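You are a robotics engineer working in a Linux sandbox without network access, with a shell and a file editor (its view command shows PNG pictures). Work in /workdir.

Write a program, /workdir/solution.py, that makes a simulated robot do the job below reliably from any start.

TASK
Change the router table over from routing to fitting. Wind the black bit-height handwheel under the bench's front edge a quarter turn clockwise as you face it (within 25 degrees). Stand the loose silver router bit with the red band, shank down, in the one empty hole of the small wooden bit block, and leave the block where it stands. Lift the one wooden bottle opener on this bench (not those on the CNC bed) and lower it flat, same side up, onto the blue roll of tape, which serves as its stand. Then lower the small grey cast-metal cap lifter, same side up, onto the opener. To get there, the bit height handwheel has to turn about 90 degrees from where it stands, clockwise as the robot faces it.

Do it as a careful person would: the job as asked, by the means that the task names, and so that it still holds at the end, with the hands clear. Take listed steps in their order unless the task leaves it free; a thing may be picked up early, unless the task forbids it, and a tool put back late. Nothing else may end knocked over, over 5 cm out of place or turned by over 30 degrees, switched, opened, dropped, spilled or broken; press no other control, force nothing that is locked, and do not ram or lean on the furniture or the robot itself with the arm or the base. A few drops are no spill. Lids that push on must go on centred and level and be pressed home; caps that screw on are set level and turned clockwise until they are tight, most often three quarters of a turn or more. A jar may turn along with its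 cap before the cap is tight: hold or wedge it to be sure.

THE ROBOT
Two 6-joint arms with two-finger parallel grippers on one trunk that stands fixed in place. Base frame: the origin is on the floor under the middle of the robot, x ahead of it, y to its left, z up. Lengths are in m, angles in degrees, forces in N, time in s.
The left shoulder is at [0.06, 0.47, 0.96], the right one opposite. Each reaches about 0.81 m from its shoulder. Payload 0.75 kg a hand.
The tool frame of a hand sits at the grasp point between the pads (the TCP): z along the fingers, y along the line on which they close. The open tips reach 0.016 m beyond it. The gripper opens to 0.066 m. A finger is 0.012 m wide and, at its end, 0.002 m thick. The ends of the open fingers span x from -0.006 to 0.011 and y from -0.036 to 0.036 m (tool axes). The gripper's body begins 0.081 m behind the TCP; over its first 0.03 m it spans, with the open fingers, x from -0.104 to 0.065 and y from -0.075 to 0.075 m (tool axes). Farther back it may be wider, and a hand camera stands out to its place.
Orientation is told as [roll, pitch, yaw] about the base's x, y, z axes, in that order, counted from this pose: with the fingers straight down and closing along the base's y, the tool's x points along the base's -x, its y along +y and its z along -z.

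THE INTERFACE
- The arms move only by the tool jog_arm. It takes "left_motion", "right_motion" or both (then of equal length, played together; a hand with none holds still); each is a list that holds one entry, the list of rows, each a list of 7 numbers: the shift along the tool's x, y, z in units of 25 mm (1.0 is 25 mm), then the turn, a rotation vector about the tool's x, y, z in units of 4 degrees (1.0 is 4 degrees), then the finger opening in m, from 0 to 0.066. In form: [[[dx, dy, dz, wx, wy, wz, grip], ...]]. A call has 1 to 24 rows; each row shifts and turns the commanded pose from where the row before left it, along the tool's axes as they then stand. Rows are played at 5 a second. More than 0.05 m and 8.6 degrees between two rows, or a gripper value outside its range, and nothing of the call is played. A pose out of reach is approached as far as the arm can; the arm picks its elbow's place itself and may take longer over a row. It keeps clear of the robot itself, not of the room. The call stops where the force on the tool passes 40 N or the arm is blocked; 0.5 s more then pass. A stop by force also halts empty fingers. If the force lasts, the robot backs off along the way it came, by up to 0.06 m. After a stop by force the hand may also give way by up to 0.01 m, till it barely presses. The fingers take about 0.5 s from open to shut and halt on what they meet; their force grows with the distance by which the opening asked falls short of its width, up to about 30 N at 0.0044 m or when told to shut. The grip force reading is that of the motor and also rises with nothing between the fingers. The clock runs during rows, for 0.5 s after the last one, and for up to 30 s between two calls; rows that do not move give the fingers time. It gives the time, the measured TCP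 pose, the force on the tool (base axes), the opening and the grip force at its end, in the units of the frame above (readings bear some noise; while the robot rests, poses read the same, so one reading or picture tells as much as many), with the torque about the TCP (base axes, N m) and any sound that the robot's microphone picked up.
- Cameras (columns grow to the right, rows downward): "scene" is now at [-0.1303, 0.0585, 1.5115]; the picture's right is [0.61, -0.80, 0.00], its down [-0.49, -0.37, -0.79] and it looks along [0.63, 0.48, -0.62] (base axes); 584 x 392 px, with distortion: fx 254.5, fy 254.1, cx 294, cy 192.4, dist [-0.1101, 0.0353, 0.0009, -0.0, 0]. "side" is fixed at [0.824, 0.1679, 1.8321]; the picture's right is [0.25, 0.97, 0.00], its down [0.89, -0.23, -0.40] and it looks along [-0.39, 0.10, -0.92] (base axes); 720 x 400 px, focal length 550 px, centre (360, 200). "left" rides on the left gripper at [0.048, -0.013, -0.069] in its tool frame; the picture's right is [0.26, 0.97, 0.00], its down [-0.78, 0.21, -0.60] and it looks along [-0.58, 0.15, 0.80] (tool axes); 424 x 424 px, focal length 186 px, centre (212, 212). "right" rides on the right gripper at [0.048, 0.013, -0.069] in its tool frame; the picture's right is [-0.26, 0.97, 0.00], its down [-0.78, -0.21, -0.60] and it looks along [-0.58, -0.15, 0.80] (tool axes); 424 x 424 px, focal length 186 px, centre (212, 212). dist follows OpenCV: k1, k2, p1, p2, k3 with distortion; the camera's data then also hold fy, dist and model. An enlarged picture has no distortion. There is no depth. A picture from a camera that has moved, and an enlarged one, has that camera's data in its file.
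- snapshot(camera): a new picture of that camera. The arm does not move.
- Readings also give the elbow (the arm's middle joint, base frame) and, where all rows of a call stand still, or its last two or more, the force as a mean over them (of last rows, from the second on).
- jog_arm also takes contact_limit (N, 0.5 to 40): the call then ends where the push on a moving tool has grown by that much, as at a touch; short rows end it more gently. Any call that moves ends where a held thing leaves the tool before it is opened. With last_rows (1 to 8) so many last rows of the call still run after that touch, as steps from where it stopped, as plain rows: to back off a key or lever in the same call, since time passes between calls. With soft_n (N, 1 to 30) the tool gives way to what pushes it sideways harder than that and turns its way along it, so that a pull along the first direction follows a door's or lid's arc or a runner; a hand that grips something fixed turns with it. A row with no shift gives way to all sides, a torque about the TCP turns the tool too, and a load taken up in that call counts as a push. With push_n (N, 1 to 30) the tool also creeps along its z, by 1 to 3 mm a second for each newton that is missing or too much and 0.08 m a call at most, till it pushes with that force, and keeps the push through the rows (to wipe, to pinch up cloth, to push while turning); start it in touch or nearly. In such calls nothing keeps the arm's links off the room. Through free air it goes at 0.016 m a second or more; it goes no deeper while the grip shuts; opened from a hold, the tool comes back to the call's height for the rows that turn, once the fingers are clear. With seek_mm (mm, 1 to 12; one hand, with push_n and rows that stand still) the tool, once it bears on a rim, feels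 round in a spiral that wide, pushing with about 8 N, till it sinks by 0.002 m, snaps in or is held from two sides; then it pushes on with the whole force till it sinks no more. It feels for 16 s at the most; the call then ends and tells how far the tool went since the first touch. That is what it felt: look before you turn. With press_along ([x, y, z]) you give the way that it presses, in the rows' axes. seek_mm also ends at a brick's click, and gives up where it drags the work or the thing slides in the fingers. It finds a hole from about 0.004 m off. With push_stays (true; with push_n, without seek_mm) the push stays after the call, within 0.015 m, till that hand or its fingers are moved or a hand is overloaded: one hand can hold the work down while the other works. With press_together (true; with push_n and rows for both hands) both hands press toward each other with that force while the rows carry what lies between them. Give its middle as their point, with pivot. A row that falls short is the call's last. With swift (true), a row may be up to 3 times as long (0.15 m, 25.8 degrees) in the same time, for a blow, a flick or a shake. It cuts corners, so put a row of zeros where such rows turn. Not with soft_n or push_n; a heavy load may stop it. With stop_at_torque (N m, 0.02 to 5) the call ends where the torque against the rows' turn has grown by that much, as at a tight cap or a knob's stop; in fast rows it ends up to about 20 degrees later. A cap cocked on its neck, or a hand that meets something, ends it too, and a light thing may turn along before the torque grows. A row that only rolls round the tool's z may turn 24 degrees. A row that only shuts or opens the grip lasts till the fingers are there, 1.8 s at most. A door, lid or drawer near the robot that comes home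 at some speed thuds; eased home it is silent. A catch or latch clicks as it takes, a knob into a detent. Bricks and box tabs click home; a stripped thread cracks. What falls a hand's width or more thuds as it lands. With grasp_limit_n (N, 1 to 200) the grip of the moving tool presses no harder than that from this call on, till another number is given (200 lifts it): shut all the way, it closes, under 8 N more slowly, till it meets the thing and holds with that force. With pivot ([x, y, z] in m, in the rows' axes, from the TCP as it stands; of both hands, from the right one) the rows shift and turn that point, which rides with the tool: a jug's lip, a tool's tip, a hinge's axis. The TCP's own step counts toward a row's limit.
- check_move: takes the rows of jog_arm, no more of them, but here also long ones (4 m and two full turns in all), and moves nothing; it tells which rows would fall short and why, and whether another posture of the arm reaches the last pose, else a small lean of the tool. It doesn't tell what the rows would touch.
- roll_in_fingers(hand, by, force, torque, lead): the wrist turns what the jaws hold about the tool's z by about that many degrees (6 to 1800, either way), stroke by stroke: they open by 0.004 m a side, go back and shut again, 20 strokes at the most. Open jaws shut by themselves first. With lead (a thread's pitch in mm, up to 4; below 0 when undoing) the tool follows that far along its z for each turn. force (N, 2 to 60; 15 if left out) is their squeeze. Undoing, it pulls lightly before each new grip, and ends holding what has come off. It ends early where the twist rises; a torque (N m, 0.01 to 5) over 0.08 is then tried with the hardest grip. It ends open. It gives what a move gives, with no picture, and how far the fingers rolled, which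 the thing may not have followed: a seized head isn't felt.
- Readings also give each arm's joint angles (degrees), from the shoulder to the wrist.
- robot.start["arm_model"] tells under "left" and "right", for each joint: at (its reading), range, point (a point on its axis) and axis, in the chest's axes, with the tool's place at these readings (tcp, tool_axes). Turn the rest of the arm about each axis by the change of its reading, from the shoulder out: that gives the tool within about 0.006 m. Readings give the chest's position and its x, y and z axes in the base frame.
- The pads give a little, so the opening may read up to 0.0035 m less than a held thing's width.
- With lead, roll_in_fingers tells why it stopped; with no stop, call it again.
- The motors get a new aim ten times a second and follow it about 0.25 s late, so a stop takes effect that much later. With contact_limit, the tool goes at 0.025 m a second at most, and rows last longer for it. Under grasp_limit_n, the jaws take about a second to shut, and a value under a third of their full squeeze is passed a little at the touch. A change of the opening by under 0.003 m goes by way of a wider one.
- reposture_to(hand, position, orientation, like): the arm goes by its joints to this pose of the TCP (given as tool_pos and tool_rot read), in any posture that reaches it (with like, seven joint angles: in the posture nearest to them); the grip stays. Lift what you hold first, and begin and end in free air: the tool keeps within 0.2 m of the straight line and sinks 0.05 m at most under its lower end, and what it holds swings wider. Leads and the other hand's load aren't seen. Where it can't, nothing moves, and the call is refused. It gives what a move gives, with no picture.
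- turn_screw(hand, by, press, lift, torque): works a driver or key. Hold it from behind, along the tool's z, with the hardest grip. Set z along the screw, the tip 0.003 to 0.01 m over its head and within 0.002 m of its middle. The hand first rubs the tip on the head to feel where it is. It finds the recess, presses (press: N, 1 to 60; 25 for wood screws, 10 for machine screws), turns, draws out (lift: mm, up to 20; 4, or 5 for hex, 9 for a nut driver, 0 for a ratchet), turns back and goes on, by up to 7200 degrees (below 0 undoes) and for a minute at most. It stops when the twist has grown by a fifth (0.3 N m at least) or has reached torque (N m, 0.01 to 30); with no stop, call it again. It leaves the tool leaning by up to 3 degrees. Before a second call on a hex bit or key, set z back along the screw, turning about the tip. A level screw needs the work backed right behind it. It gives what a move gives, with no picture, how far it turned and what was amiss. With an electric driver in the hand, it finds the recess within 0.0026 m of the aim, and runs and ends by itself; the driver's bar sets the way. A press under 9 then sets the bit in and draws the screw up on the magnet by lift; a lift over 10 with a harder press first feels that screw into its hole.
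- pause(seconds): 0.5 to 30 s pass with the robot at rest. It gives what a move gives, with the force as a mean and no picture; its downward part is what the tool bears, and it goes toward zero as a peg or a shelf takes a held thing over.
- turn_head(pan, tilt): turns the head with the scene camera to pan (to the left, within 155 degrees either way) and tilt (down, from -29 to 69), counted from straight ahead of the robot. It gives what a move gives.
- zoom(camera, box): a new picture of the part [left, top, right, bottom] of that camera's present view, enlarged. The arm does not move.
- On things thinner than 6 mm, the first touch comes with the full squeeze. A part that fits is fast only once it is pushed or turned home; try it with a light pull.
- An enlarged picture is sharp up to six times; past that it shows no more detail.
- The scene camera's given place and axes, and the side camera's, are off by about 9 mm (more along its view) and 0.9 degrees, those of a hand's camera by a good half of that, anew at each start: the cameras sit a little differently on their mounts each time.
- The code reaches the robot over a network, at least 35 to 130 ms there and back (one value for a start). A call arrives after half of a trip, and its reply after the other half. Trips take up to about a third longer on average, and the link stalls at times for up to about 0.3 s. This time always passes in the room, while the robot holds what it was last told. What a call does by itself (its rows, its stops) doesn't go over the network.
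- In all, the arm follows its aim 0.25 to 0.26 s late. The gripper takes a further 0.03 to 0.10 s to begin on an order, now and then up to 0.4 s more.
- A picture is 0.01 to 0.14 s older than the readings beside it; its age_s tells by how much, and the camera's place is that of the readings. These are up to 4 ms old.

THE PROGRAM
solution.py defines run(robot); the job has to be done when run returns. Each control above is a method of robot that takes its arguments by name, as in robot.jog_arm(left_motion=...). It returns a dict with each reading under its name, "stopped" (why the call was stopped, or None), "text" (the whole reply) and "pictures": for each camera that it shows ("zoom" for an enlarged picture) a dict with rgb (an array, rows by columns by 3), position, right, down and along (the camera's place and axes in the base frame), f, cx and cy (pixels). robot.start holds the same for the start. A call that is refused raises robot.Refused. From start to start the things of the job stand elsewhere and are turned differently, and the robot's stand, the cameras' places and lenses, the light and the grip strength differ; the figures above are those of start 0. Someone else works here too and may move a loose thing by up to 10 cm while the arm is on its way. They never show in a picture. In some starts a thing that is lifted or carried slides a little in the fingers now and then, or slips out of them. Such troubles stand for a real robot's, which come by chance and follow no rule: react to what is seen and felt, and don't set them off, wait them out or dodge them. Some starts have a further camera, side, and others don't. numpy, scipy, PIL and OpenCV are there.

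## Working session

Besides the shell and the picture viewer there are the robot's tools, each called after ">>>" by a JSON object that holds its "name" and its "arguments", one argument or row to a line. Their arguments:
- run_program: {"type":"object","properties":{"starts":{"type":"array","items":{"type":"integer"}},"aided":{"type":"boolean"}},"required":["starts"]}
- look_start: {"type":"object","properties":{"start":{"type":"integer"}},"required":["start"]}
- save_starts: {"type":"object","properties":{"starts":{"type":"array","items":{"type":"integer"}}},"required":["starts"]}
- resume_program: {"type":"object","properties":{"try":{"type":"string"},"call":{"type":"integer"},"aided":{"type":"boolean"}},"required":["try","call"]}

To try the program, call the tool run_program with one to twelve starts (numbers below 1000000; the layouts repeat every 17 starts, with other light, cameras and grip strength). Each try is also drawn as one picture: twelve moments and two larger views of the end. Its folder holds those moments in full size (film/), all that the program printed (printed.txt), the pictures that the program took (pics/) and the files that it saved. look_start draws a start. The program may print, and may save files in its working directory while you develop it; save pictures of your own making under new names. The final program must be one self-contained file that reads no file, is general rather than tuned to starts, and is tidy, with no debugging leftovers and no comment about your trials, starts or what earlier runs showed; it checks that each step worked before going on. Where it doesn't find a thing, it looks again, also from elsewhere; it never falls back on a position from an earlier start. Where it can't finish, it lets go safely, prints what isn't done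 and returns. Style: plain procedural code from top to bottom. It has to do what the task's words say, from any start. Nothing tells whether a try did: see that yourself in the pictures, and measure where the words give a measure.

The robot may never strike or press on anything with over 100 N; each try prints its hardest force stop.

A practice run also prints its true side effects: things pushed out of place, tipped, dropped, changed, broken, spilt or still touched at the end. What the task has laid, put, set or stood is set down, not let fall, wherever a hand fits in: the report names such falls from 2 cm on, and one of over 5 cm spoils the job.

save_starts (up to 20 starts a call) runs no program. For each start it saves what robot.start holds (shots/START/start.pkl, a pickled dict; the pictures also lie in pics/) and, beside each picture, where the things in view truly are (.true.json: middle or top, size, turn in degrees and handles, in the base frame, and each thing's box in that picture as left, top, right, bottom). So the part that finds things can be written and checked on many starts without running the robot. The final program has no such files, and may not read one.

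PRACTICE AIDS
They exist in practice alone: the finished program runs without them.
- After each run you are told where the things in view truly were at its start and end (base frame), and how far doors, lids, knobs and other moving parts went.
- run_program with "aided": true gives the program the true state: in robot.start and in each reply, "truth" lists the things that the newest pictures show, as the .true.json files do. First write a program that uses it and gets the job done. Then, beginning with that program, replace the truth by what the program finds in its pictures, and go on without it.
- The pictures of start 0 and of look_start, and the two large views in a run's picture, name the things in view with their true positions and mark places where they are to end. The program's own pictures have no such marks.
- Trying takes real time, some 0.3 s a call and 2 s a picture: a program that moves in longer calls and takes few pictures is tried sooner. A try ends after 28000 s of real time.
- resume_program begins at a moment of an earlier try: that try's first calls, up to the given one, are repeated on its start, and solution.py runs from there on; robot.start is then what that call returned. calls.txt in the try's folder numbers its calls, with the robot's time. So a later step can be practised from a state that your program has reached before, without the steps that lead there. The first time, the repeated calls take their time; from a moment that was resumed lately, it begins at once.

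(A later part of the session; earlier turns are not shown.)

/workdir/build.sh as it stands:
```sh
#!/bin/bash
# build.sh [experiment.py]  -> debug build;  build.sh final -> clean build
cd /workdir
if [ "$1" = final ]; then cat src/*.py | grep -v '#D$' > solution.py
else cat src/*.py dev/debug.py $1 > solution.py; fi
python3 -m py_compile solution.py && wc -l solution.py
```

```bash
cd /workdir; for s in 3 23; do grep -E "PLAN|STOP|gripped|lifted|legs|move" runs/036_start$s/log.txt | sed -E "s/\"(left|right) joints allow[^\"]*\"//; s/'stops so far[^']*'//" | cut -c1-150 | grep -B2 -A3 STOP; echo; done; grep -c legs runs/036*/log.txt
```

```text
  50   70.3 lifted lifter 0.0192 7.7166
  53   86.0   legs 9 31.5797 [-0.219  -0.7332  0.5572  0.0392 -0.5635 -0.3312] [-0.7, -0.1, -0.7]
  56   91.4 STOP [ 42.4762  60.5885  32.6077 -11.44    52.1084  50.4213] 0.0081 [, , 'stopped in row 19 (left hand): the force on the tool passed its 
  56   91.4   legs 4 31.0682 [-0.0778 -0.2126  3.4391  0.0252 -3.3355 -0.1397] [15.7, -15.3, 2.4]
  57   92.8 STOP [ 42.4284  60.2874  34.7475 -11.215   50.2798  50.3516] 0.0134 [, , 'stopped in row 5 (left hand): the force on the tool passed its l
  58   95.1   move left [-0.1315  0.0829  0.0367] miss [ 2.0883 -1.5919  8.9597] [0. 0. 0.]
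  59   98.9   legs 2 34.2559 [ 0.1793  1.4671 -0.6535 -0.301   0.4959  0.0504] [-2.4, 3.1, -2.4]
  59   98.9   move left [-0.1315  0.0829  0.0367] miss [ 1.8587 -0.0112 14.2305] [-0.0078 -0.0767  0.8955]
--
  64  112.1   move left [-0.1299  0.0823  0.0664] miss [ 1.3468 -0.9669 10.5769] [-0.0138  0.7802  0.2421]
  65  114.0   move left [-0.1299  0.0823  0.0664] miss [ 0.1174 -0.7574  1.2495] [-0.0182  0.9332  0.8011]
  66  115.2 STOP [ 42.3303  57.4941  34.2996 -10.7034  50.9961  49.4725] 0.0684 [, , 'stopped in row 3 (left hand): the force on the tool passed its l
  66  115.2   legs 9 33.994 [-97.3303 -77.4941  65.7004  10.7034  49.0039 -49.4725] [-10.8, 8.5, 1.5]
  67  116.3 STOP [ 42.3466  56.6496  35.4363 -11.0193  50.4187  49.7669] 0.0805 [, , 'stopped in row 3 (left hand): the force on the tool passed its l
  67  116.3   legs 7 34.2996 [-97.3466 -76.6496  64.5637  11.0193  49.5813 -49.7669] [-5.4, 5.7, 2.4]
  73  145.5   legs 7 35.4363 [ 1.8576 -1.6409 -2.072  -1.6603  1.962   1.6253] [3.5, 7.6, 3.8]
  83  146.3 PLAN lifter place 0.4944 left (180, -50, 0, -15) [-0.1439  0.0486  0.    ] 123 [0.9 1.  1. ]
--
 129  241.2   move left [-0.1539  0.0465  0.0438] miss [-2.5977  0.2316 -4.436 ] [0. 0. 0.]
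 131  242.3 lifted lifter 0.0196 3.6503
 132  246.9 STOP [ 41.1841  56.1018  43.751   14.566   39.59   -22.3702] 0.0112 [, , 'stopped in row 20 (left hand): the force on the tool passed its 
 132  246.9   legs 6 43.0972 [ -1.4158 -12.277   26.4004 -30.3453 -14.3159  41.7549] [3.4, -3.4, 2.4]
 134  254.1   legs 4 43.6999 [ 0.0267  1.1669 -0.0328 -0.5958  0.3968  0.4119] [3.2, -3.7, -0.6]
 137  257.5   move left [-0.1505  0.1337  0.0343] miss [ 2.2783 -1.6791 14.9059] [0. 0. 0.]

 154  238.4   move left [-0.1426  0.0334  0.0186] miss [1.459  1.3866 4.0684] [-0.021  -0.0479  0.141 ]
 156  242.3   move left [-0.1413  0.0348  0.0486] miss [ 1.4795  0.8332 -3.3652] [-0.021  -0.0479  0.141 ]
 157  244.5 STOP [ 27.006   56.8985  39.7707  42.2719  64.9061 -75.6883] 0.0271 [, , 'stopped in row 8 (left hand): the force on the tool passed its l
 157  244.5   legs 5 39.8475 [-82.006  -76.8985  60.2293 -42.2719  35.0939  75.6883] [-20.8, 10.6, -3.4]
 161  263.2   legs 5 39.7707 [ 2.9828 -0.2489 -0.6177 -2.0195  0.6753  2.4571] [1.7, 4.4, 3.4]

runs/036_start23/log.txt:4
runs/036_start3/log.txt:19
```

```bash
cd /workdir; ./build.sh; cat dev/dig.py
```

```text
1784 solution.py
import sys,glob,re,numpy as np
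for f in sorted(glob.glob(f'/workdir/runs/{sys.argv[1]}/log.txt'),key=lambda f:(f[14:17],int(f.split('start')[1].split('/')[0]))):
    L=[l.split() for l in open(f)]; L=[l for l in L if len(l)>2]; o=[]; tips=0
    for l in L:
        k=l[2]
        if k=='PLAN': o.append(l[3][:2]+{'True':'!','place':'!','drag':'>'}.get(l[4],'~'))
        if k=='plan': o.append('W')
        if k=='gripped': o.append('g')
        if k=='lifted' and (float(l[5])>2.5 or float(l[4])<0.003): o.append('tilt%.0f/w%.0f'%(float(l[5]),1e3*float(l[4])))
        if k=='TIP': tips+=1
        if k=='STOP': t=' '.join(l); o.append('[%s@%s]'%('LOST' if 'left the tool' in t else 'FORCE' if 'force' in t else 'short' if 'short' in t else 'STOP',l[0]))
        if k=='support':
            v=np.array(re.findall(r'-?\d+\.?\d*',' '.join(l[4:])),float)
            if np.linalg.norm(v)>3: o.append('supp%.0f'%np.linalg.norm(v))
        if k=='SOUND' or k=='TEXT' and 'stopped' not in l[4]: o.append('{%s@%s}'%(' '.join(l[4:])[:40],l[0]))
    lk=[float(l[5]) for l in L if l[2]=='look']
    print(f.split('/')[-2],' '.join(o),'| tips',tips,'head %.2f'%min(float(l[3]) for l in L if l[2]=='head'),'mount %.2f'%min([float(l[4]) for l in L if l[2]=='mount']+[9]),'wheel %.2f'%min([float(l[4]) for l in L if l[2]=='wheel']+[9]),'badlooks %d/%d'%(sum(q<=0.45 for q in lk),len(lk)))
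```

>>> {"name": "run_program", "arguments": {
  "starts": [3400,3408,3409,3410,3411,3412,3413,3414,3415,3416,3401,3402]
}}

```text
start 3400: the program ran to its end; ended at 704 s after 500 calls; force stops 5, the hardest at 40 N; side effects: none; picture: runs/037_start3400/film.png
truly, at the start (base frame, m): bit height handwheel middle [0.475, 0.04, 0.749], turned to -0.0 degrees (shut 0.0, open 360.0); straight bit middle [0.572, 0.343, 0.834], turned 90.0 degrees; fourth bit hole top [0.62, 0.224, 0.838], turned 0.0 degrees; rounded bottle opener middle [0.55, 0.61, 0.839], turned -90.0 degrees; masking tape middle [0.691, 0.545, 0.842], turned -90.0 degrees; cast cap lifter middle [0.583, 0.406, 0.841], turned 103.0 degrees; end mill middle [0.62, 0.296, 0.871], turned 0.0 degrees; v-groove bit middle [0.62, 0.272, 0.869], turned 0.0 degrees; ball-nose bit middle [0.62, 0.248, 0.871], turned 0.0 degrees; bit block middle [0.62, 0.26, 0.845], turned -90.0 degrees
truly, at the end (base frame, m): bit height handwheel middle [0.475, 0.036, 0.745], turned to 92.4 degrees (shut 0.0, open 360.0); straight bit middle [0.62, 0.224, 0.87], turned 113.0 degrees; fourth bit hole top [0.62, 0.224, 0.838], turned 0.0 degrees; rounded bottle opener middle [0.692, 0.546, 0.864], turned -59.0 degrees; masking tape middle [0.691, 0.545, 0.842], turned -90.0 degrees; cast cap lifter middle [0.692, 0.545, 0.885], turned 143.0 degrees
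truly, parts that move: bit height handwheel turns from 0 (shut) to 360 (open) degrees: -0 at the start, -0 to 92.4 on the way, 92.4 at the end; round-over bit turns from 0 (shut) to 360 (open) degrees: 0 at the start, 0 to 0 on the way, 0 at the end; outfeed featherboard knob turns from 0 (shut) to 180 (open) degrees: 0 at the start, 0 to 0 on the way, 0 at the end; outfeed featherboard slides from 0 (shut) to 22 (open) mm: 0 at the start, 0 to 0 on the way, 0 at the end; infeed featherboard knob turns from 0 (shut) to 180 (open) degrees: 0 at the start, 0 to 0 on the way, 0 at the end; router fence slides from 0 (shut) to 113 (open) mm: 0 at the start, 0 to 0 on the way, 0 at the end; infeed featherboard slides from 0 (shut) to 22 (open) mm: 0 at the start, 0 to 0 on the way, 0 at the end; guide bearing turns from 0 (shut) to 360 (open) degrees: 0 at the start, 0 to 0 on the way, 0 at the end
The job is done.

start 3408: the program ran to its end; ended at 410 s after 307 calls; force stops 0; side effects: none; picture: runs/037_start3408/film.png
truly, at the start (base frame, m): bit height handwheel middle [0.425, -0.21, 0.749], turned to -0.0 degrees (shut 0.0, open 360.0); straight bit middle [0.522, 0.093, 0.834], turned 90.0 degrees; fourth bit hole top [0.57, -0.026, 0.838], turned 0.0 degrees; rounded bottle opener middle [0.526, 0.472, 0.839], turned -178.0 degrees; masking tape middle [0.641, 0.295, 0.842], turned -90.0 degrees; cast cap lifter middle [0.539, 0.161, 0.841], turned -98.0 degrees; ball-nose bit middle [0.57, -0.002, 0.871], turned 0.0 degrees; v-groove bit middle [0.57, 0.022, 0.869], turned 0.0 degrees; end mill middle [0.57, 0.046, 0.871], turned 0.0 degrees; bit block middle [0.57, 0.01, 0.845], turned -90.0 degrees
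truly, at the end (base frame, m): bit height handwheel middle [0.425, -0.214, 0.745], turned to 88.8 degrees (shut 0.0, open 360.0); straight bit middle [0.57, -0.027, 0.87], turned 37.0 degrees; fourth bit hole top [0.57, -0.026, 0.838], turned 0.0 degrees; rounded bottle opener middle [0.644, 0.295, 0.864], turned -59.0 degrees; masking tape middle [0.641, 0.295, 0.842], turned -90.0 degrees; cast cap lifter middle [0.644, 0.296, 0.885], turned -58.0 degrees
truly, parts that move: bit height handwheel turns from 0 (shut) to 360 (open) degrees: -0 at the start, -0 to 88.8 on the way, 88.8 at the end; infeed featherboard knob turns from 0 (shut) to 180 (open) degrees: 0 at the start, 0 to 0 on the way, 0 at the end; router switch turns from 0 (shut) to 30 (open) degrees: -0 at the start, -0 to -0 on the way, -0 at the end; infeed featherboard slides from 0 (shut) to 22 (open) mm: 0 at the start, 0 to 0 on the way, 0 at the end; guide bearing turns from 0 (shut) to 360 (open) degrees: 0 at the start, 0 to 0 on the way, 0 at the end; round-over bit turns from 0 (shut) to 360 (open) degrees: 0 at the start, 0 to 0 on the way, 0 at the end; outfeed featherboard knob turns from 0 (shut) to 180 (open) degrees: 0 at the start, 0 to 0 on the way, 0 at the end; outfeed featherboard slides from 0 (shut) to 22 (open) mm: 0 at the start, 0 to 0 on the way, 0 at the end
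The job is done.

start 3409: the program ran to its end; ended at 517 s after 401 calls; force stops 0; side effects: none; picture: runs/037_start3409/film.png
truly, at the start (base frame, m): bit height handwheel middle [0.525, -0.81, 0.749], turned to -0.0 degrees (shut 0.0, open 360.0); straight bit middle [0.622, -0.507, 0.834], turned 90.0 degrees; fourth bit hole top [0.67, -0.626, 0.838], turned 0.0 degrees; rounded bottle opener middle [0.671, -0.15, 0.839], turned 2.0 degrees; masking tape middle [0.62, -0.303, 0.842], turned 6.0 degrees; cast cap lifter middle [0.734, -0.433, 0.841], turned 103.0 degrees; end mill middle [0.67, -0.554, 0.871], turned 0.0 degrees; v-groove bit middle [0.67, -0.578, 0.869], turned 0.0 degrees; ball-nose bit middle [0.67, -0.602, 0.871], turned 0.0 degrees
truly, at the end (base frame, m): bit height handwheel middle [0.525, -0.814, 0.745], turned to 91.5 degrees (shut 0.0, open 360.0); straight bit middle [0.67, -0.626, 0.87], turned 73.0 degrees; fourth bit hole top [0.67, -0.626, 0.838], turned 0.0 degrees; rounded bottle opener middle [0.62, -0.303, 0.864], turned 31.0 degrees; masking tape middle [0.62, -0.303, 0.842], turned 6.0 degrees; cast cap lifter middle [0.619, -0.303, 0.885], turned 113.0 degrees
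truly, parts that move: bit height handwheel turns from 0 (shut) to 360 (open) degrees: -0 at the start, -0 to 91.5 on the way, 91.5 at the end; round-over bit turns from 0 (shut) to 360 (open) degrees: 0 at the start, 0 to 0 on the way, 0 at the end; outfeed featherboard knob turns from 0 (shut) to 180 (open) degrees: 0 at the start, 0 to 0 on the way, 0 at the end; outfeed featherboard slides from 0 (shut) to 22 (open) mm: 0 at the start, 0 to 0 on the way, 0 at the end; router fence slides from 0 (shut) to 113 (open) mm: 0 at the start, 0 to 0 on the way, 0 at the end; infeed featherboard knob turns from 0 (shut) to 180 (open) degrees: 0 at the start, 0 to 0 on the way, 0 at the end; guide bearing turns from 0 (shut) to 360 (open) degrees: 0 at the start, 0 to 0 on the way, 0 at the end; infeed featherboard slides from 0 (shut) to 22 (open) mm: 0 at the start, 0 to 0 on the way, 0 at the end
The job is done.

start 3410: the program ran to its end; ended at 325 s after 257 calls; force stops 0; side effects: none; picture: runs/037_start3410/film.png
truly, at the start (base frame, m): bit height handwheel middle [0.425, -0.31, 0.749], turned to -0.0 degrees (shut 0.0, open 360.0); straight bit middle [0.522, -0.007, 0.834], turned 90.0 degrees; fourth bit hole top [0.57, -0.126, 0.838], turned 0.0 degrees; rounded bottle opener middle [0.47, 0.268, 0.839], turned 93.0 degrees; masking tape middle [0.649, 0.288, 0.842], turned 53.0 degrees; cast cap lifter middle [0.614, 0.09, 0.841], turned -174.0 degrees; v-groove bit middle [0.57, -0.078, 0.869], turned 0.0 degrees; ball-nose bit middle [0.57, -0.102, 0.871], turned 0.0 degrees; end mill middle [0.57, -0.054, 0.871], turned 0.0 degrees; bit block middle [0.57, -0.09, 0.845], turned -90.0 degrees
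truly, at the end (base frame, m): bit height handwheel middle [0.425, -0.314, 0.745], turned to 92.0 degrees (shut 0.0, open 360.0); straight bit middle [0.568, -0.126, 0.87], turned 110.0 degrees; fourth bit hole top [0.568, -0.126, 0.838], turned -1.0 degrees; rounded bottle opener middle [0.649, 0.286, 0.864], turned 43.0 degrees; masking tape middle [0.649, 0.288, 0.842], turned 53.0 degrees; cast cap lifter middle [0.651, 0.286, 0.885], turned -163.0 degrees
truly, parts that move: bit height handwheel turns from 0 (shut) to 360 (open) degrees: -0 at the start, -0 to 92 on the way, 92 at the end; infeed featherboard knob turns from 0 (shut) to 180 (open) degrees: 0 at the start, 0 to 0 on the way, 0 at the end; round-over bit turns from 0 (shut) to 360 (open) degrees: 0 at the start, 0 to 0 on the way, 0 at the end; infeed featherboard slides from 0 (shut) to 22 (open) mm: 0 at the start, 0 to 0 on the way, 0 at the end; router switch turns from 0 (shut) to 30 (open) degrees: -0 at the start, -0 to -0 on the way, -0 at the end; infeed fence knob turns from 0 (shut) to 180 (open) degrees: 0 at the start, 0 to 0 on the way, 0 at the end; router fence slides from 0 (shut) to 113 (open) mm: 0 at the start, 0 to 0 on the way, 0 at the end; outfeed featherboard knob turns from 0 (shut) to 180 (open) degrees: 0 at the start, 0 to 0 on the way, 0 at the end
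The job is done.

start 3411: the program ran to its end; ended at 312 s after 246 calls; force stops 0; side effects: none; picture: runs/037_start3411/film.png
truly, at the start (base frame, m): bit height handwheel middle [0.525, -0.01, 0.749], turned to -0.0 degrees (shut 0.0, open 360.0); straight bit middle [0.622, 0.293, 0.834], turned 90.0 degrees; fourth bit hole top [0.67, 0.174, 0.838], turned 0.0 degrees; rounded bottle opener middle [0.564, 0.569, 0.839], turned 89.0 degrees; masking tape middle [0.737, 0.564, 0.842], turned 10.0 degrees; cast cap lifter middle [0.645, 0.365, 0.841], turned -160.0 degrees
truly, at the end (base frame, m): bit height handwheel middle [0.525, -0.014, 0.745], turned to 94.4 degrees (shut 0.0, open 360.0); straight bit middle [0.67, 0.175, 0.87], turned 36.0 degrees; fourth bit hole top [0.669, 0.175, 0.838], turned 0.0 degrees; rounded bottle opener middle [0.739, 0.565, 0.864], turned 39.0 degrees; masking tape middle [0.737, 0.564, 0.842], turned 10.0 degrees; cast cap lifter middle [0.741, 0.564, 0.885], turned -159.0 degrees
truly, parts that move: bit height handwheel turns from 0 (shut) to 360 (open) degrees: -0 at the start, -0 to 94.4 on the way, 94.4 at the end; outfeed featherboard knob turns from 0 (shut) to 180 (open) degrees: 0 at the start, 0 to 0 on the way, 0 at the end; guide bearing turns from 0 (shut) to 360 (open) degrees: 0 at the start, 0 to 0 on the way, 0 at the end; round-over bit turns from 0 (shut) to 360 (open) degrees: 0 at the start, 0 to 0 on the way, 0 at the end; outfeed featherboard slides from 0 (shut) to 22 (open) mm: 0 at the start, 0 to 0 on the way, 0 at the end; infeed featherboard knob turns from 0 (shut) to 180 (open) degrees: 0 at the start, 0 to 0 on the way, 0 at the end; router fence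 slides from 0 (shut) to 113 (open) mm: 0 at the start, 0 to 0 on the way, 0 at the end; infeed featherboard slides from 0 (shut) to 22 (open) mm: 0 at the start, 0 to 0 on the way, 0 at the end
The job is done.

start 3412: the program ran to its end; ended at 362 s after 279 calls; force stops 0; side effects: none; picture: runs/037_start3412/film.png
truly, at the start (base frame, m): bit height handwheel middle [0.425, -0.31, 0.749], turned to -0.0 degrees (shut 0.0, open 360.0); straight bit middle [0.522, -0.007, 0.834], turned 90.0 degrees; fourth bit hole top [0.57, -0.126, 0.838], turned 0.0 degrees; rounded bottle opener middle [0.5, 0.26, 0.839], turned -90.0 degrees; masking tape middle [0.641, 0.195, 0.842], turned -90.0 degrees; cast cap lifter middle [0.613, 0.052, 0.841], turned -3.0 degrees; v-groove bit middle [0.57, -0.078, 0.869], turned 0.0 degrees; ball-nose bit middle [0.57, -0.102, 0.871], turned 0.0 degrees; end mill middle [0.57, -0.054, 0.871], turned 0.0 degrees; bit block middle [0.57, -0.09, 0.845], turned -90.0 degrees
truly, at the end (base frame, m): bit height handwheel middle [0.425, -0.314, 0.745], turned to 92.4 degrees (shut 0.0, open 360.0); straight bit middle [0.57, -0.126, 0.87], turned -113.0 degrees; fourth bit hole top [0.57, -0.126, 0.838], turned 0.0 degrees; rounded bottle opener middle [0.642, 0.194, 0.864], turned -20.0 degrees; masking tape middle [0.641, 0.195, 0.842], turned -90.0 degrees; cast cap lifter middle [0.642, 0.193, 0.885], turned 6.0 degrees
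truly, parts that move: bit height handwheel turns from 0 (shut) to 360 (open) degrees: -0 at the start, -0 to 92.4 on the way, 92.4 at the end; infeed featherboard knob turns from 0 (shut) to 180 (open) degrees: 0 at the start, 0 to 0 on the way, 0 at the end; round-over bit turns from 0 (shut) to 360 (open) degrees: 0 at the start, 0 to 0 on the way, 0 at the end; infeed featherboard slides from 0 (shut) to 22 (open) mm: 0 at the start, 0 to 0 on the way, 0 at the end; router switch turns from 0 (shut) to 30 (open) degrees: -0 at the start, -0 to -0 on the way, -0 at the end; router fence slides from 0 (shut) to 113 (open) mm: 0 at the start, 0 to 0 on the way, 0 at the end; outfeed featherboard knob turns from 0 (shut) to 180 (open) degrees: 0 at the start, 0 to 0 on the way, 0 at the end; outfeed featherboard slides from 0 (shut) to 22 (open) mm: 0 at the start, 0 to 0 on the way, 0 at the end
The job is done.

start 3413: the program ran to its end; ended at 361 s after 286 calls; force stops 0; side effects: none; picture: runs/037_start3413/film.png
truly, at the start (base frame, m): bit height handwheel middle [0.325, -0.51, 0.749], turned to -0.0 degrees (shut 0.0, open 360.0); straight bit middle [0.422, -0.207, 0.834], turned 90.0 degrees; fourth bit hole top [0.47, -0.326, 0.838], turned 0.0 degrees; rounded bottle opener middle [0.425, 0.187, 0.839], turned 179.0 degrees; masking tape middle [0.541, -0.005, 0.842], turned -90.0 degrees; cast cap lifter middle [0.516, -0.146, 0.841], turned -171.0 degrees; ball-nose bit middle [0.47, -0.302, 0.871], turned 0.0 degrees; v-groove bit middle [0.47, -0.278, 0.869], turned 0.0 degrees; end mill middle [0.47, -0.254, 0.871], turned 0.0 degrees; bit block middle [0.47, -0.29, 0.845], turned -90.0 degrees
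truly, at the end (base frame, m): bit height handwheel middle [0.325, -0.514, 0.744], turned to 98.4 degrees (shut 0.0, open 360.0); straight bit middle [0.469, -0.327, 0.87], turned 110.0 degrees; fourth bit hole top [0.469, -0.327, 0.838], turned 0.0 degrees; rounded bottle opener middle [0.542, -0.008, 0.864], turned -62.0 degrees; masking tape middle [0.541, -0.005, 0.842], turned -90.0 degrees; cast cap lifter middle [0.543, -0.006, 0.885], turned 180.0 degrees
truly, parts that move: bit height handwheel turns from 0 (shut) to 360 (open) degrees: -0 at the start, -0 to 98.4 on the way, 98.4 at the end; infeed featherboard knob turns from 0 (shut) to 180 (open) degrees: 0 at the start, 0 to 0 on the way, 0 at the end; round-over bit turns from 0 (shut) to 360 (open) degrees: 0 at the start, 0 to 0 on the way, 0 at the end; infeed featherboard slides from 0 (shut) to 22 (open) mm: 0 at the start, 0 to 0 on the way, 0 at the end; router switch turns from 0 (shut) to 30 (open) degrees: -0 at the start, -0 to -0 on the way, -0 at the end; router fence slides from 0 (shut) to 113 (open) mm: 0 at the start, 0 to 0 on the way, 0 at the end; outfeed featherboard knob turns from 0 (shut) to 180 (open) degrees: 0 at the start, 0 to 0 on the way, 0 at the end; outfeed featherboard slides from 0 (shut) to 22 (open) mm: 0 at the start, 0 to 0 on the way, 0 at the end
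The job is done.

start 3414: the program ran to its end; ended at 325 s after 250 calls; force stops 0; side effects: none; picture: runs/037_start3414/film.png
truly, at the start (base frame, m): bit height handwheel middle [0.375, -0.26, 0.749], turned to -0.0 degrees (shut 0.0, open 360.0); straight bit middle [0.472, 0.043, 0.834], turned 90.0 degrees; fourth bit hole top [0.52, -0.076, 0.838], turned 0.0 degrees; rounded bottle opener middle [0.442, 0.338, 0.839], turned -89.0 degrees; masking tape middle [0.591, 0.245, 0.842], turned -90.0 degrees; cast cap lifter middle [0.586, 0.096, 0.841], turned 69.0 degrees; v-groove bit middle [0.52, -0.028, 0.869], turned 0.0 degrees; ball-nose bit middle [0.52, -0.052, 0.871], turned 0.0 degrees; end mill middle [0.52, -0.004, 0.871], turned 0.0 degrees; bit block middle [0.52, -0.04, 0.845], turned -90.0 degrees
truly, at the end (base frame, m): bit height handwheel middle [0.375, -0.264, 0.745], turned to 90.6 degrees (shut 0.0, open 360.0); straight bit middle [0.52, -0.076, 0.87], turned 113.0 degrees; fourth bit hole top [0.52, -0.076, 0.838], turned 0.0 degrees; rounded bottle opener middle [0.591, 0.245, 0.864], turned -10.0 degrees; masking tape middle [0.591, 0.245, 0.842], turned -90.0 degrees; cast cap lifter middle [0.592, 0.245, 0.885], turned 70.0 degrees
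truly, parts that move: bit height handwheel turns from 0 (shut) to 360 (open) degrees: -0 at the start, -0 to 90.6 on the way, 90.6 at the end; infeed featherboard knob turns from 0 (shut) to 180 (open) degrees: 0 at the start, 0 to 0 on the way, 0 at the end; infeed featherboard slides from 0 (shut) to 22 (open) mm: 0 at the start, 0 to 0 on the way, 0 at the end; round-over bit turns from 0 (shut) to 360 (open) degrees: 0 at the start, 0 to 0 on the way, 0 at the end; router switch turns from 0 (shut) to 30 (open) degrees: -0 at the start, -0 to -0 on the way, -0 at the end; router fence slides from 0 (shut) to 113 (open) mm: 0 at the start, 0 to 0 on the way, 0 at the end; outfeed featherboard knob turns from 0 (shut) to 180 (open) degrees: 0 at the start, 0 to 0 on the way, 0 at the end; outfeed featherboard slides from 0 (shut) to 22 (open) mm: 0 at the start, 0 to 0 on the way, 0 at the end
The job is done.

start 3415: the program ran to its end; ended at 326 s after 247 calls; force stops 0; side effects: none; picture: runs/037_start3415/film.png
truly, at the start (base frame, m): bit height handwheel middle [0.425, -0.21, 0.749], turned to -0.0 degrees (shut 0.0, open 360.0); straight bit middle [0.522, 0.093, 0.834], turned 90.0 degrees; fourth bit hole top [0.57, -0.026, 0.838], turned 0.0 degrees; rounded bottle opener middle [0.5, 0.36, 0.839], turned -90.0 degrees; masking tape middle [0.659, 0.325, 0.842], turned -83.0 degrees; cast cap lifter middle [0.552, 0.161, 0.841], turned 94.0 degrees; ball-nose bit middle [0.57, -0.002, 0.871], turned 0.0 degrees; v-groove bit middle [0.57, 0.022, 0.869], turned 0.0 degrees; bit block middle [0.57, 0.01, 0.845], turned -90.0 degrees
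truly, at the end (base frame, m): bit height handwheel middle [0.425, -0.214, 0.745], turned to 84.5 degrees (shut 0.0, open 360.0); straight bit middle [0.569, -0.026, 0.87], turned 92.0 degrees; fourth bit hole top [0.569, -0.026, 0.838], turned 0.0 degrees; rounded bottle opener middle [0.659, 0.323, 0.864], turned -60.0 degrees; masking tape middle [0.659, 0.325, 0.842], turned -83.0 degrees; cast cap lifter middle [0.659, 0.32, 0.885], turned 114.0 degrees
truly, parts that move: bit height handwheel turns from 0 (shut) to 360 (open) degrees: -0 at the start, -0 to 84.5 on the way, 84.5 at the end; infeed featherboard knob turns from 0 (shut) to 180 (open) degrees: 0 at the start, 0 to 0 on the way, 0 at the end; router switch turns from 0 (shut) to 30 (open) degrees: -0 at the start, -0 to -0 on the way, -0 at the end; infeed featherboard slides from 0 (shut) to 22 (open) mm: 0 at the start, 0 to 0 on the way, 0 at the end; round-over bit turns from 0 (shut) to 360 (open) degrees: 0 at the start, 0 to 0 on the way, 0 at the end; sander switch slides from 0 (shut) to 14 (open) mm: 0 at the start, 0 to 0 on the way, 0 at the end; infeed fence knob turns from 0 (shut) to 180 (open) degrees: 0 at the start, 0 to 0 on the way, 0 at the end; guide bearing turns from 0 (shut) to 360 (open) degrees: 0 at the start, 0 to 0 on the way, 0 at the end
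The job is done.

start 3416: the program ran to its end; ended at 334 s after 248 calls; force stops 0; side effects: none; picture: runs/037_start3416/film.png
truly, at the start (base frame, m): bit height handwheel middle [0.275, -0.26, 0.749], turned to -0.0 degrees (shut 0.0, open 360.0); straight bit middle [0.372, 0.043, 0.834], turned 90.0 degrees; fourth bit hole top [0.42, -0.076, 0.838], turned 0.0 degrees; rounded bottle opener middle [0.35, 0.31, 0.839], turned -90.0 degrees; masking tape middle [0.491, 0.245, 0.842], turned -90.0 degrees; cast cap lifter middle [0.375, 0.114, 0.841], turned 179.0 degrees; v-groove bit middle [0.42, -0.028, 0.869], turned 0.0 degrees; ball-nose bit middle [0.42, -0.052, 0.871], turned 0.0 degrees; end mill middle [0.42, -0.004, 0.871], turned 0.0 degrees; bit block middle [0.42, -0.04, 0.845], turned -90.0 degrees; round-over bit middle [0.675, -0.02, 0.826], turned to 0.0 degrees (shut 0.0, open 360.0); outfeed featherboard knob middle [0.766, 0.13, 0.918], turned to 0.0 degrees (shut 0.0, open 180.0); infeed featherboard knob middle [0.766, -0.17, 0.918], turned to 0.0 degrees (shut 0.0, open 180.0)
truly, at the end (base frame, m): bit height handwheel middle [0.275, -0.264, 0.745], turned to 86.8 degrees (shut 0.0, open 360.0); straight bit middle [0.42, -0.077, 0.87], turned 112.0 degrees; fourth bit hole top [0.42, -0.077, 0.838], turned 0.0 degrees; rounded bottle opener middle [0.493, 0.244, 0.864], turned -60.0 degrees; masking tape middle [0.491, 0.245, 0.842], turned -90.0 degrees; cast cap lifter middle [0.494, 0.242, 0.885], turned 179.0 degrees
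truly, parts that move: bit height handwheel turns from 0 (shut) to 360 (open) degrees: -0 at the start, -0 to 86.8 on the way, 86.8 at the end; round-over bit turns from 0 (shut) to 360 (open) degrees: 0 at the start, 0 to 0 on the way, 0 at the end; outfeed featherboard knob turns from 0 (shut) to 180 (open) degrees: 0 at the start, 0 to 0 on the way, 0 at the end; infeed featherboard knob turns from 0 (shut) to 180 (open) degrees: 0 at the start, 0 to 0 on the way, 0 at the end; sander switch slides from 0 (shut) to 14 (open) mm: 0 at the start, 0 to 0 on the way, 0 at the end; infeed featherboard slides from 0 (shut) to 22 (open) mm: 0 at the start, 0 to 0 on the way, 0 at the end; router switch turns from 0 (shut) to 30 (open) degrees: -0 at the start, -0 to -0 on the way, -0 at the end; router fence slides from 0 (shut) to 113 (open) mm: 0 at the start, 0 to 0 on the way, 0 at the end
The job is done.

start 3401: the program ran to its end; ended at 1238 s after 770 calls; force stops 0; side effects: bit block tipped; bit tipped; bit tipped; bit tipped; bit was pushed out of place; bit block was pushed out of place; picture: runs/037_start3401/film.png
truly, at the start (base frame, m): bit height handwheel middle [0.475, -0.16, 0.749], turned to -0.0 degrees (shut 0.0, open 360.0); straight bit middle [0.572, 0.142, 0.834], turned 90.0 degrees; fourth bit hole top [0.62, 0.024, 0.838], turned 0.0 degrees; rounded bottle opener middle [0.55, 0.41, 0.839], turned -90.0 degrees; masking tape middle [0.691, 0.345, 0.842], turned -90.0 degrees; cast cap lifter middle [0.669, 0.174, 0.841], turned -30.0 degrees; ball-nose bit middle [0.62, 0.048, 0.871], turned 0.0 degrees; v-groove bit middle [0.62, 0.072, 0.869], turned 0.0 degrees; bit block middle [0.62, 0.06, 0.845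], turned -90.0 degrees; end mill middle [0.62, 0.096, 0.871], turned 0.0 degrees
truly, at the end (base frame, m): bit height handwheel middle [0.475, -0.164, 0.745], turned to 86.5 degrees (shut 0.0, open 360.0); straight bit middle [0.619, 0.198, 0.836], turned -93.0 degrees; fourth bit hole top [0.646, 0.024, 0.852], turned 178.0 degrees; rounded bottle opener middle [0.55, 0.41, 0.839], turned -90.0 degrees; masking tape middle [0.691, 0.345, 0.842], turned -90.0 degrees; cast cap lifter middle [0.669, 0.174, 0.841], turned -30.0 degrees
truly, parts that move: bit height handwheel turns from 0 (shut) to 360 (open) degrees: -0 at the start, -0 to 86.5 on the way, 86.5 at the end; router switch turns from 0 (shut) to 30 (open) degrees: -0 at the start, -0 to -0 on the way, -0 at the end; sander switch slides from 0 (shut) to 14 (open) mm: 0 at the start, 0 to 0 on the way, 0 at the end; sander pad turns from 0 (shut) to 360 (open) degrees: -0 at the start, -0 to -0 on the way, -0 at the end; infeed featherboard knob turns from 0 (shut) to 180 (open) degrees: 0 at the start, 0 to 0 on the way, 0 at the end; infeed featherboard slides from 0 (shut) to 22 (open) mm: 0 at the start, 0 to 0 on the way, 0 at the end; round-over bit turns from 0 (shut) to 360 (open) degrees: 0 at the start, 0 to 0 on the way, 0 at the end; guide bearing turns from 0 (shut) to 360 (open) degrees: 0 at the start, 0 to 0 on the way, 0 at the end
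Not seen done: standing the bit in the block; laying the opener on the tape; laying the cap lifter on the opener

start 3402: the program ran to its end; ended at 377 s after 265 calls; force stops 0; side effects: none; picture: runs/037_start3402/film.png
truly, at the start (base frame, m): bit height handwheel middle [0.425, -0.31, 0.749], turned to -0.0 degrees (shut 0.0, open 360.0); straight bit middle [0.522, -0.008, 0.834], turned 90.0 degrees; fourth bit hole top [0.57, -0.126, 0.838], turned 0.0 degrees; rounded bottle opener middle [0.486, 0.281, 0.839], turned 85.0 degrees; masking tape middle [0.641, 0.19, 0.842], turned 3.0 degrees; cast cap lifter middle [0.517, 0.082, 0.841], turned 169.0 degrees; ball-nose bit middle [0.57, -0.102, 0.871], turned 0.0 degrees; v-groove bit middle [0.57, -0.078, 0.869], turned 0.0 degrees; end mill middle [0.57, -0.054, 0.871], turned 0.0 degrees; bit block middle [0.57, -0.09, 0.845], turned -90.0 degrees
truly, at the end (base frame, m): bit height handwheel middle [0.425, -0.314, 0.745], turned to 89.9 degrees (shut 0.0, open 360.0); straight bit middle [0.57, -0.126, 0.87], turned 112.0 degrees; fourth bit hole top [0.57, -0.126, 0.838], turned 0.0 degrees; rounded bottle opener middle [0.642, 0.189, 0.864], turned -5.0 degrees; masking tape middle [0.641, 0.19, 0.842], turned 3.0 degrees; cast cap lifter middle [0.642, 0.19, 0.885], turned 171.0 degrees
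truly, parts that move: bit height handwheel turns from 0 (shut) to 360 (open) degrees: -0 at the start, -0 to 89.9 on the way, 89.9 at the end; infeed featherboard knob turns from 0 (shut) to 180 (open) degrees: 0 at the start, 0 to 0 on the way, 0 at the end; round-over bit turns from 0 (shut) to 360 (open) degrees: 0 at the start, 0 to 0 on the way, 0 at the end; infeed featherboard slides from 0 (shut) to 22 (open) mm: 0 at the start, 0 to 0 on the way, 0 at the end; router switch turns from 0 (shut) to 30 (open) degrees: -0 at the start, -0 to -0 on the way, -0 at the end; router fence slides from 0 (shut) to 113 (open) mm: 0 at the start, 0 to 0 on the way, 0 at the end; outfeed featherboard knob turns from 0 (shut) to 180 (open) degrees: 0 at the start, 0 to 0 on the way, 0 at the end; outfeed featherboard slides from 0 (shut) to 22 (open) mm: 0 at the start, 0 to 0 on the way, 0 at the end
The job is done.
```

```bash
cd /workdir; python3 dev/dig.py '037*'; grep -vE "look (left|right)|peak|candidate|match (tape|opener|lifter)" runs/037_start3401/log.txt | cut -c1-210 | awk '$1>40' | head -120
```

```text
037_start3400 W bi~ bi~ bi~ bi~ bi~ bi~ bi~ bi~ g bi! g op! g [FORCE@307] op! g [FORCE@345] [FORCE@346] [FORCE@350] [FORCE@351] op! g li! g | tips 6 head 0.93 mount 0.91 wheel 1.00 badlooks 0/49
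037_start3401 W bi~ g tilt4/w8 bi! g tilt9/w8 bi! g tilt10/w8 [LOST@180] | tips 2 head 0.94 mount 0.76 wheel 0.99 badlooks 0/55
037_start3402 W bi~ g tilt5/w8 bi! g op! g li! g | tips 3 head 0.96 mount 0.86 wheel 0.83 badlooks 0/16
037_start3408 W bi~ g bi! g op~ g op! g li! g | tips 10 head 0.95 mount 0.74 wheel 0.99 badlooks 0/33
037_start3409 W bi~ g bi! g op! op! g li! li~ g [LOST@338] li! g | tips 6 head 0.93 mount 0.60 wheel 1.00 badlooks 0/44
037_start3410 W bi~ g bi! g op! g li! g | tips 6 head 0.95 mount 0.77 wheel 0.87 badlooks 0/17
037_start3411 W bi~ g bi! g op! g li! g | tips 5 head 0.94 mount 0.80 wheel 0.98 badlooks 0/14
037_start3412 W bi~ g tilt5/w8 [LOST@62] bi~ g bi! g op! g li! g | tips 7 head 0.95 mount 0.77 wheel 0.80 badlooks 0/20
037_start3413 W bi~ g bi! g op~ g op! g li! g | tips 4 head 0.95 mount 0.82 wheel 1.00 badlooks 0/26
037_start3414 W bi~ g bi! g op! g li! g tilt8/w20 | tips 4 head 0.94 mount 0.74 wheel 0.98 badlooks 0/21
037_start3415 W bi~ g bi! g op! g li! g | tips 3 head 0.94 mount 0.74 wheel 0.99 badlooks 0/26
037_start3416 W bi~ g bi! g op! g li! g | tips 4 head 0.95 mount 0.79 wheel 0.99 badlooks 0/19
  44   76.2 wheel 88 1.0
  47   76.2   match block 0.92 1.0 [-0.0089 -0.0126  0.    ] [ 0.      0.     -0.0246]
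  49   76.2   refine bit 0.8303 35.68 [ 0.0473 -0.0888] 4.5 0
  49   76.2 things {'tape': (-0.1839, 0.2647, 0.0, 0), 'opener': (-0.3251, 0.3295, 0.0, -90), 'block': (-0.2555, -0.02, 0.0, -90), 'lifter': (-0.2064, 0.0944, 0.0, -30), 'bit': (-0.3035, 0.0625, 0.0, 4)} missin
  49   76.2 PLAN bit carry 0.3942 left (0, -45, 0, 0) [-0.365  0.1    0.   ] 45 [1.   0.95 1.  ]
  54   87.6   mounting left 0.8061 [ 0.0018  0.0053 -0.0023 -0.0038 -0.006  -0.0046]
  54   87.6   mounting left 0.8061 [ 0.0018  0.0053 -0.0023 -0.0037 -0.006  -0.0045]
  54   87.6 mount left 0.8061
  58   98.9   legs 5 39.0753 [-0.0551 -0.2727  0.3348  0.0959 -0.2903 -0.045 ] [1.7, -0.2, -0.4]
  63  114.1   legs 7 37.2475 [ 0.1647  0.0891 -0.2299 -0.1123 -0.0008 -0.1337] [-2.9, 3.3, -1.8]
  64  116.7   move left [-0.3069  0.0622  0.0622] miss [ 2.1282 -0.0846  2.538 ] [0. 0. 0.]
  67  117.8   refine bit 0.8734 34.24 [0.3938 1.1461] 4.5 0
  68  120.5   move left [-0.2888  0.0647  0.0312] miss [-1.035  -1.898  -0.3627] [0. 0. 0.]
  69  122.5   move left [-0.2888  0.0647  0.0172] miss [-0.8616 -0.7621  0.6675] [0. 0. 0.]
  70  123.9 gripped bit 0.0082 33.7
  71  125.9   move left [-0.2896  0.0644  0.0328] miss [-1.1517  0.3786  0.693 ] [0. 0. 0.]
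  74  127.0   match bit 0.92 0.0 [ 0.6551  0.0675 -0.1647] [-0.032   1.3265 -0.3141]
  74  127.0   match bit 0.87 0.0 [-5.4211 -0.0555  3.7166] [-0.023   4.2252  0.5259]
  74  127.0   match bit 0.91 1.0 [ 7.5512  0.1695 -3.3563] [ 0.63   -3.5897 -1.5082]
  74  127.0 lifted bit 0.0082 3.5234
  78  132.8   match bit 0.97 0.0 [ 1.0877  1.3981 -5.1195] [ 0.963  -1.165   1.1511]
  78  132.8   match bit 0.94 0.0 [-1.8519 -1.6125  0.0033] [ 1.0509 -1.4059  1.0837]
  78  132.8   match bit 0.84 1.0 [ 4.8042  4.8918 -6.9555] [ 5.813  -5.3294  0.8048]
  79  135.9   move left [-0.3569  0.1088  0.0227] miss [ 0.5811 -1.2485  2.1252] [0. 0. 0.]
  80  138.3   move left [-0.3569  0.1088  0.0127] miss [ 1.192  -1.9007  6.5194] [0. 0. 0.]
  82  143.3   move left [-0.3554  0.1068  0.0455] miss [ 0.235  -0.8079  1.7492] [0. 0. 0.]
  85  143.3   match block 0.82 1.0 [-0.0569  0.0488  0.    ] [0.     0.     0.1116]
  87  143.3   refine bit 0.9217 37.92 [-2.4043 -7.8005] 45.5 0
  91  151.8 things {'tape': (-0.1839, 0.2647, 0.0, 0), 'opener': (-0.3251, 0.3295, 0.0, -90), 'block': (-0.2556, -0.02, 0.0, -90), 'lifter': (-0.2065, 0.0944, 0.0, -30), 'bit': (-0.3674, 0.0922, 0.0, 46)} missi
  91  151.8 PLAN bit place 0.4119 left (0, 24, 0, 0) [-0.2513 -0.056   0.0469] 0 [0.44 0.99 0.88]
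  95  171.8   legs 9 31.0435 [ 0.1404 -0.8262  1.1174  0.0244 -0.5759 -0.2328] [-3.5, 1.8, -2.8]
  96  174.6   move left [-0.3387  0.1214  0.0615] miss [0.0426 0.088  0.6938] [0. 0. 0.]
  99  175.7   refine bit 0.9471 35.04 [0.4712 1.0854] 45.5 0
 100  181.4   legs 4 36.3196 [ 0.1422  0.0143 -0.1528  0.1487  0.2525  0.2717] [17.0, -6.9, 1.8]
 100  181.4   move left [-0.3453  0.1153  0.0305] miss [ 1.1072  1.5223 -0.9083] [0. 0. 0.]
 101  183.4   move left [-0.3453  0.1153  0.0165] miss [0.4886 1.5221 0.455 ] [0. 0. 0.]
 102  185.2   move left [-0.3453  0.1153  0.0165] miss [1.2934 1.0126 0.0714] [ 0.0632  0.0604 -0.0587]
 103  187.0   move left [-0.3453  0.1153  0.0165] miss [-0.5172  0.5526  0.2779] [0.1103 0.0219 0.0508]
 104  188.4 gripped bit 0.0082 33.0
 105  190.4   move left [-0.3461  0.1159  0.0317] miss [-0.5773  0.7259  1.971 ] [0.1103 0.0219 0.0508]
 108  191.5   match bit 0.68 1.0 [-0.9532  0.3352 -0.141 ] [-0.9229  0.6539  0.1634]
 108  191.5   match bit 0.71 1.0 [0.5865 2.1404 4.6668] [-2.3923  2.0112  0.4264]
 108  191.5   match bit 0.65 1.0 [-2.5082 -1.4487 -4.9552] [ 0.5454 -0.7215  0.0707]
 108  191.5   match bit 0.67 1.0 [ 3.6716  4.9403 -2.5554] [-0.5268  0.2953  0.1305]
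 108  191.5   match bit 0.67 0.0 [-2.0905 -0.6306 -2.2979] [ 0.677  -0.9514  0.1307]
 108  191.5   match bit 0.67 1.0 [ 0.8513  2.1414 -7.9172] [ 6.7589 -6.5994  0.4626]
 108  191.5   match bit 0.75 1.0 [-3.3995 -1.9283  0.6183] [-2.3521  1.7724 -0.3601]
 108  191.5 lifted bit 0.0082 9.4619
 110  202.2   legs 7 35.799 [-0.2254 -0.0252  0.0671  0.3377 -0.0531 -0.019 ] [-14.6, 4.7, -2.1]
 113  203.3   match bit 0.66 1.0 [-0.0469 -0.1136  3.9456] [-6.2209  6.105   0.1591]
 113  203.3   match bit 0.69 1.0 [1.7621 2.0136 5.2843] [-4.8503  4.7594  0.7711]
 113  203.3   match bit 0.6 1.0 [-2.1611 -2.3327 -0.2988] [-4.8011  4.7647 -0.04  ]
 113  203.3   match bit 0.8 0.0 [-0.6292  0.0155 -6.7932] [-1.5117  1.5259  0.0748]
 113  203.3   match bit 0.71 0.0 [-1.3166 -0.8549  0.5686] [-0.6585  0.6881 -0.1959]
 113  203.3   match bit 0.62 1.0 [ 1.6249  1.7195 -4.1042] [ 1.5038 -1.4116  0.1222]
 113  203.3   match bit 0.69 0.0 [0.4677 0.7892 4.4773] [-6.1671  6.2908 -0.4672]
 114  205.6   move left [-0.3435  0.1171  0.024 ] miss [-0.9186 -0.6128 -0.3614] [0.1103 0.0219 0.0508]
 115  207.8   move left [-0.3435  0.1171  0.014 ] miss [-0.622  -0.7442  1.8032] [0.1103 0.0219 0.0508]
 117  211.8   move left [-0.344   0.1164  0.0422] miss [-0.4736  0.6834  2.1268] [0.1103 0.0219 0.0508]
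 122  235.1   legs 11 30.5678 [-0.1719 -0.5594  0.1145 -0.1017  0.245  -0.0891] [3.8, 5.5, 4.1]
 125  235.1   match block 0.9 1.0 [ 0.0045 -0.0441  0.    ] [ 0.      0.     -0.0459]
 127  235.1   refine bit 0.9173 40.16 [-2.3287 -1.8336] 45.0 0
 127  235.1 things {'tape': (-0.1839, 0.2647, 0.0, 0), 'opener': (-0.3251, 0.3296, 0.0, -90), 'block': (-0.2556, -0.02, 0.0, -90), 'lifter': (-0.2064, 0.0944, 0.0, -30), 'bit': (-0.3693, 0.0915, 0.0, 45)} missi
 128  235.1   band 0.0 -0.01
 131  235.1   match block 0.9 1.0 [0.0194 0.0148 0.    ] [ 0.      0.     -0.0216]
 133  235.1   refine bit 0.9158 39.68 [ 0.0307 -0.0322] 45.0 0
 133  235.1 things {'tape': (-0.1839, 0.2647, 0.0, 0), 'opener': (-0.3251, 0.3296, 0.0, -90), 'block': (-0.2556, -0.02, 0.0, -90), 'lifter': (-0.2065, 0.0944, 0.0, -30), 'bit': (-0.3692, 0.0914, 0.0, 45)} missi
 133  235.1 PLAN bit place 0.1694 left (0, 24, 0, 0) [-0.2513 -0.056   0.0469] 0 [0.44 0.99 0.88]
 137  256.3   legs 9 30.8129 [ 0.0626 -0.4576  0.7873  0.0765 -0.3961 -0.0643] [-23.0, 8.8, -5.9]
 138  259.3   move left [-0.3402  0.1204  0.0615] miss [ 3.1758 -2.375   5.2181] [0.1103 0.0219 0.0508]
 141  260.4   refine bit 0.945 34.24 [0.5709 0.7291] 45.5 0
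 143  268.9   legs 6 33.9357 [ 0.0964  0.1155  0.9681 -0.0244 -0.6204 -0.0993] [-2.9, 1.9, 2.7]
 143  268.9   move left [-0.347   0.1141  0.0305] miss [2.169  0.0257 5.9892] [0.1103 0.0219 0.0508]
 144  270.7   move left [-0.347   0.1141  0.0305] miss [-1.6746  0.4938 -4.3263] [0.1585 0.0797 0.5348]
 145  272.5   move left [-0.347   0.1141  0.0305] miss [-0.1501  0.1008 -0.8534] [ 0.1453 -0.0094  0.2669]
 146  274.5   move left [-0.347   0.1141  0.0165] miss [ 0.0347 -1.0428  1.3216] [ 0.1453 -0.0094  0.2669]
 147  276.3   move left [-0.347   0.1141  0.0165] miss [ 0.5361 -1.2513  1.2198] [0.0929 0.0194 0.3488]
 148  278.1   move left [-0.347   0.1141  0.0165] miss [ 0.5451 -0.7194  1.2465] [ 0.058  -0.0562  0.6097]
 149  279.5 gripped bit 0.0082 33.1
 150  281.5   move left [-0.3465  0.1138  0.0328] miss [1.5237 0.474  1.1602] [ 0.1453 -0.0094  0.2669]
 153  282.6   match bit 0.63 1.0 [ 0.0073 -0.2124 -0.8695] [-1.6322  1.6756 -0.4057]
 153  282.6   match bit 0.65 1.0 [1.3886 1.4972 3.66  ] [-3.883   3.7206  0.5454]
 153  282.6   match bit 0.7 1.0 [-1.4334 -1.8608 -4.9409] [ 0.3226 -0.1725 -1.1026]
 153  282.6   match bit 0.62 1.0 [ 4.5031  4.4491 -3.4582] [-1.4303  1.4624 -0.1854]
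 153  282.6   match bit 0.67 0.0 [-0.9931 -1.3809 -1.553 ] [-1.1342  1.2654 -0.8939]
 153  282.6   match bit 0.64 1.0 [ 1.7711  1.6752 -9.1401] [ 5.1526 -5.0225  0.5003]
 153  282.6   match bit 0.79 1.0 [-2.4459 -2.2149  0.5978] [-1.4557  1.904  -0.9718]
 153  282.6 lifted bit 0.0082 9.8632
 157  302.8   legs 11 30.221 [-0.0459 -0.1635 -0.5322 -0.4337  0.1723  0.2085] [-15.2, 17.7, -5.7]
 158  302.8   match block 0.66 1.0 [-0.0145  0.0698  0.    ] [0.     0.     0.1149]
 158  302.8 support moved [0.0576 0.0785 0.    ]
 161  316.1   legs 4 28.6243 [-0.0441 -0.803   1.9847 -1.1451 -0.6477  1.3856] [-16.6, 18.5, -1.4]
 161  316.1   move left [-0.268  -0.0561  0.1038] miss [-0.2762 -2.6698  1.0855] [ 0.1453 -0.0094  0.2669]
 164  317.2   match block 0.94 1.0 [0.374  0.5035 0.0798] [-0.0144 -0.0258 -0.1711]
 164  317.2   match bit 0.54 1.0 [10.0028 -0.9677  0.0651] [-0.9993 -5.8229  0.1053]
 164  317.2   match bit 0.58 1.0 [ 8.3868 -0.7216  1.9013] [-1.3641 -4.8831  0.0314]
 164  317.2   match bit 0.5 0.0 [11.402  -1.2407 -1.1099] [-0.5931 -4.8997  0.1483]
 164  317.2   match bit 0.34 0.0 [ 1.2055 -1.1606  3.9471] [-1.8293  0.1083  0.0482]
 164  317.2   match bit 0.52 0.0 [ 5.2604 -1.0191 -4.1738] [-1.0142 -1.5898  0.0291]
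 164  317.2   match bit 0.4 1.0 [-3.2492 -1.3779  6.7977] [-1.4895  2.5412  0.1102]
 164  317.2   match bit 0.83 0.0 [ 5.6121 -0.6758  0.2354] [-1.0998 -1.9811 -0.2051]
 164  317.2   band 0.2211 -0.0095
 164  317.2 TIP 0.008 [ 2.972  -1.8012  8.2399] [-0.2766  0.4479] aim [0. 0.] depth -0.0095
 165  322.0   legs 2 26.5133 [-0.003  -0.4207  0.8598 -0.4662 -0.297   0.5335] [-5.0, 4.5, -0.3]
 165  322.0   move left [-0.2677 -0.0555  0.0999] miss [ 0.0376 -0.8731 -0.3759] [ 0.1232 -0.4109  1.    ]
 168  323.1   match block 0.93 1.0 [-0.1233  0.1945  0.1316] [-0.0428 -0.0181 -0.0095]
 168  323.1   match bit 0.43 1.0 [-2.5646 -1.0858  2.7099] [-1.7322  3.3306 -0.0499]
 168  323.1   match bit 0.76 1.0 [10.7643 -0.4987  2.4154] [-1.6402 -9.855  -0.055 ]
 168  323.1   match bit 0.53 1.0 [-0.1635 -1.2955  0.1933] [-1.3256 -0.1251 -0.0065]
 168  323.1   match bit 0.35 0.0 [0.8144 0.304  3.7017] [ 1.0415  1.2638 -0.04  ]
 168  323.1   match bit 0.7 0.0 [ 8.3074 -0.67    0.6963] [-1.4829 -6.6807  0.0388]
 168  323.1   match bit 0.37 1.0 [ 0.3568 -1.241   5.8773] [ 0.4749  2.2109 -0.5181]
 168  323.1   match bit 0.83 0.0 [ 6.221  -0.5819  0.0111] [-1.2678 -1.5854 -0.3015]
 168  323.1   band 0.3946 -0.0055
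 168  323.1 TIP 0.004 [ 2.5186 21.8505  1.6649] [-1.6542 -9.6593] aim [0. 0.] depth -0.0055
 173  348.8   legs 9 14.0 [ 0.0074  0.6677  0.3437  0.1377  0.0231 -0.2787] [-5.4, 6.6, 1.3]
 173  348.8   move left [-0.2777 -0.0558  0.1068] miss [ -8.3042   9.9753 -10.5012] [ 0.1217 -0.6212  1.    ]
 176  349.8   match block 0.26 0.25 [-3.9118  1.8761 -0.012 ] [ 0.0027 -0.0185 -1.773 ]
 180  370.4 TEXT jog_arm ['stopped in row 16 (left hand): the held thing left the tool; the commanded pose is now the measured one']
 180  370.4 STOP [ 24.2356  68.5961  11.2181  23.1219 110.7675  70.4713] 0.0797 ["left joints allow a turn about the tool's z of: [240.0, -100.0]", 'stopped in row 16 (left hand): the held thing left the tool; 
```

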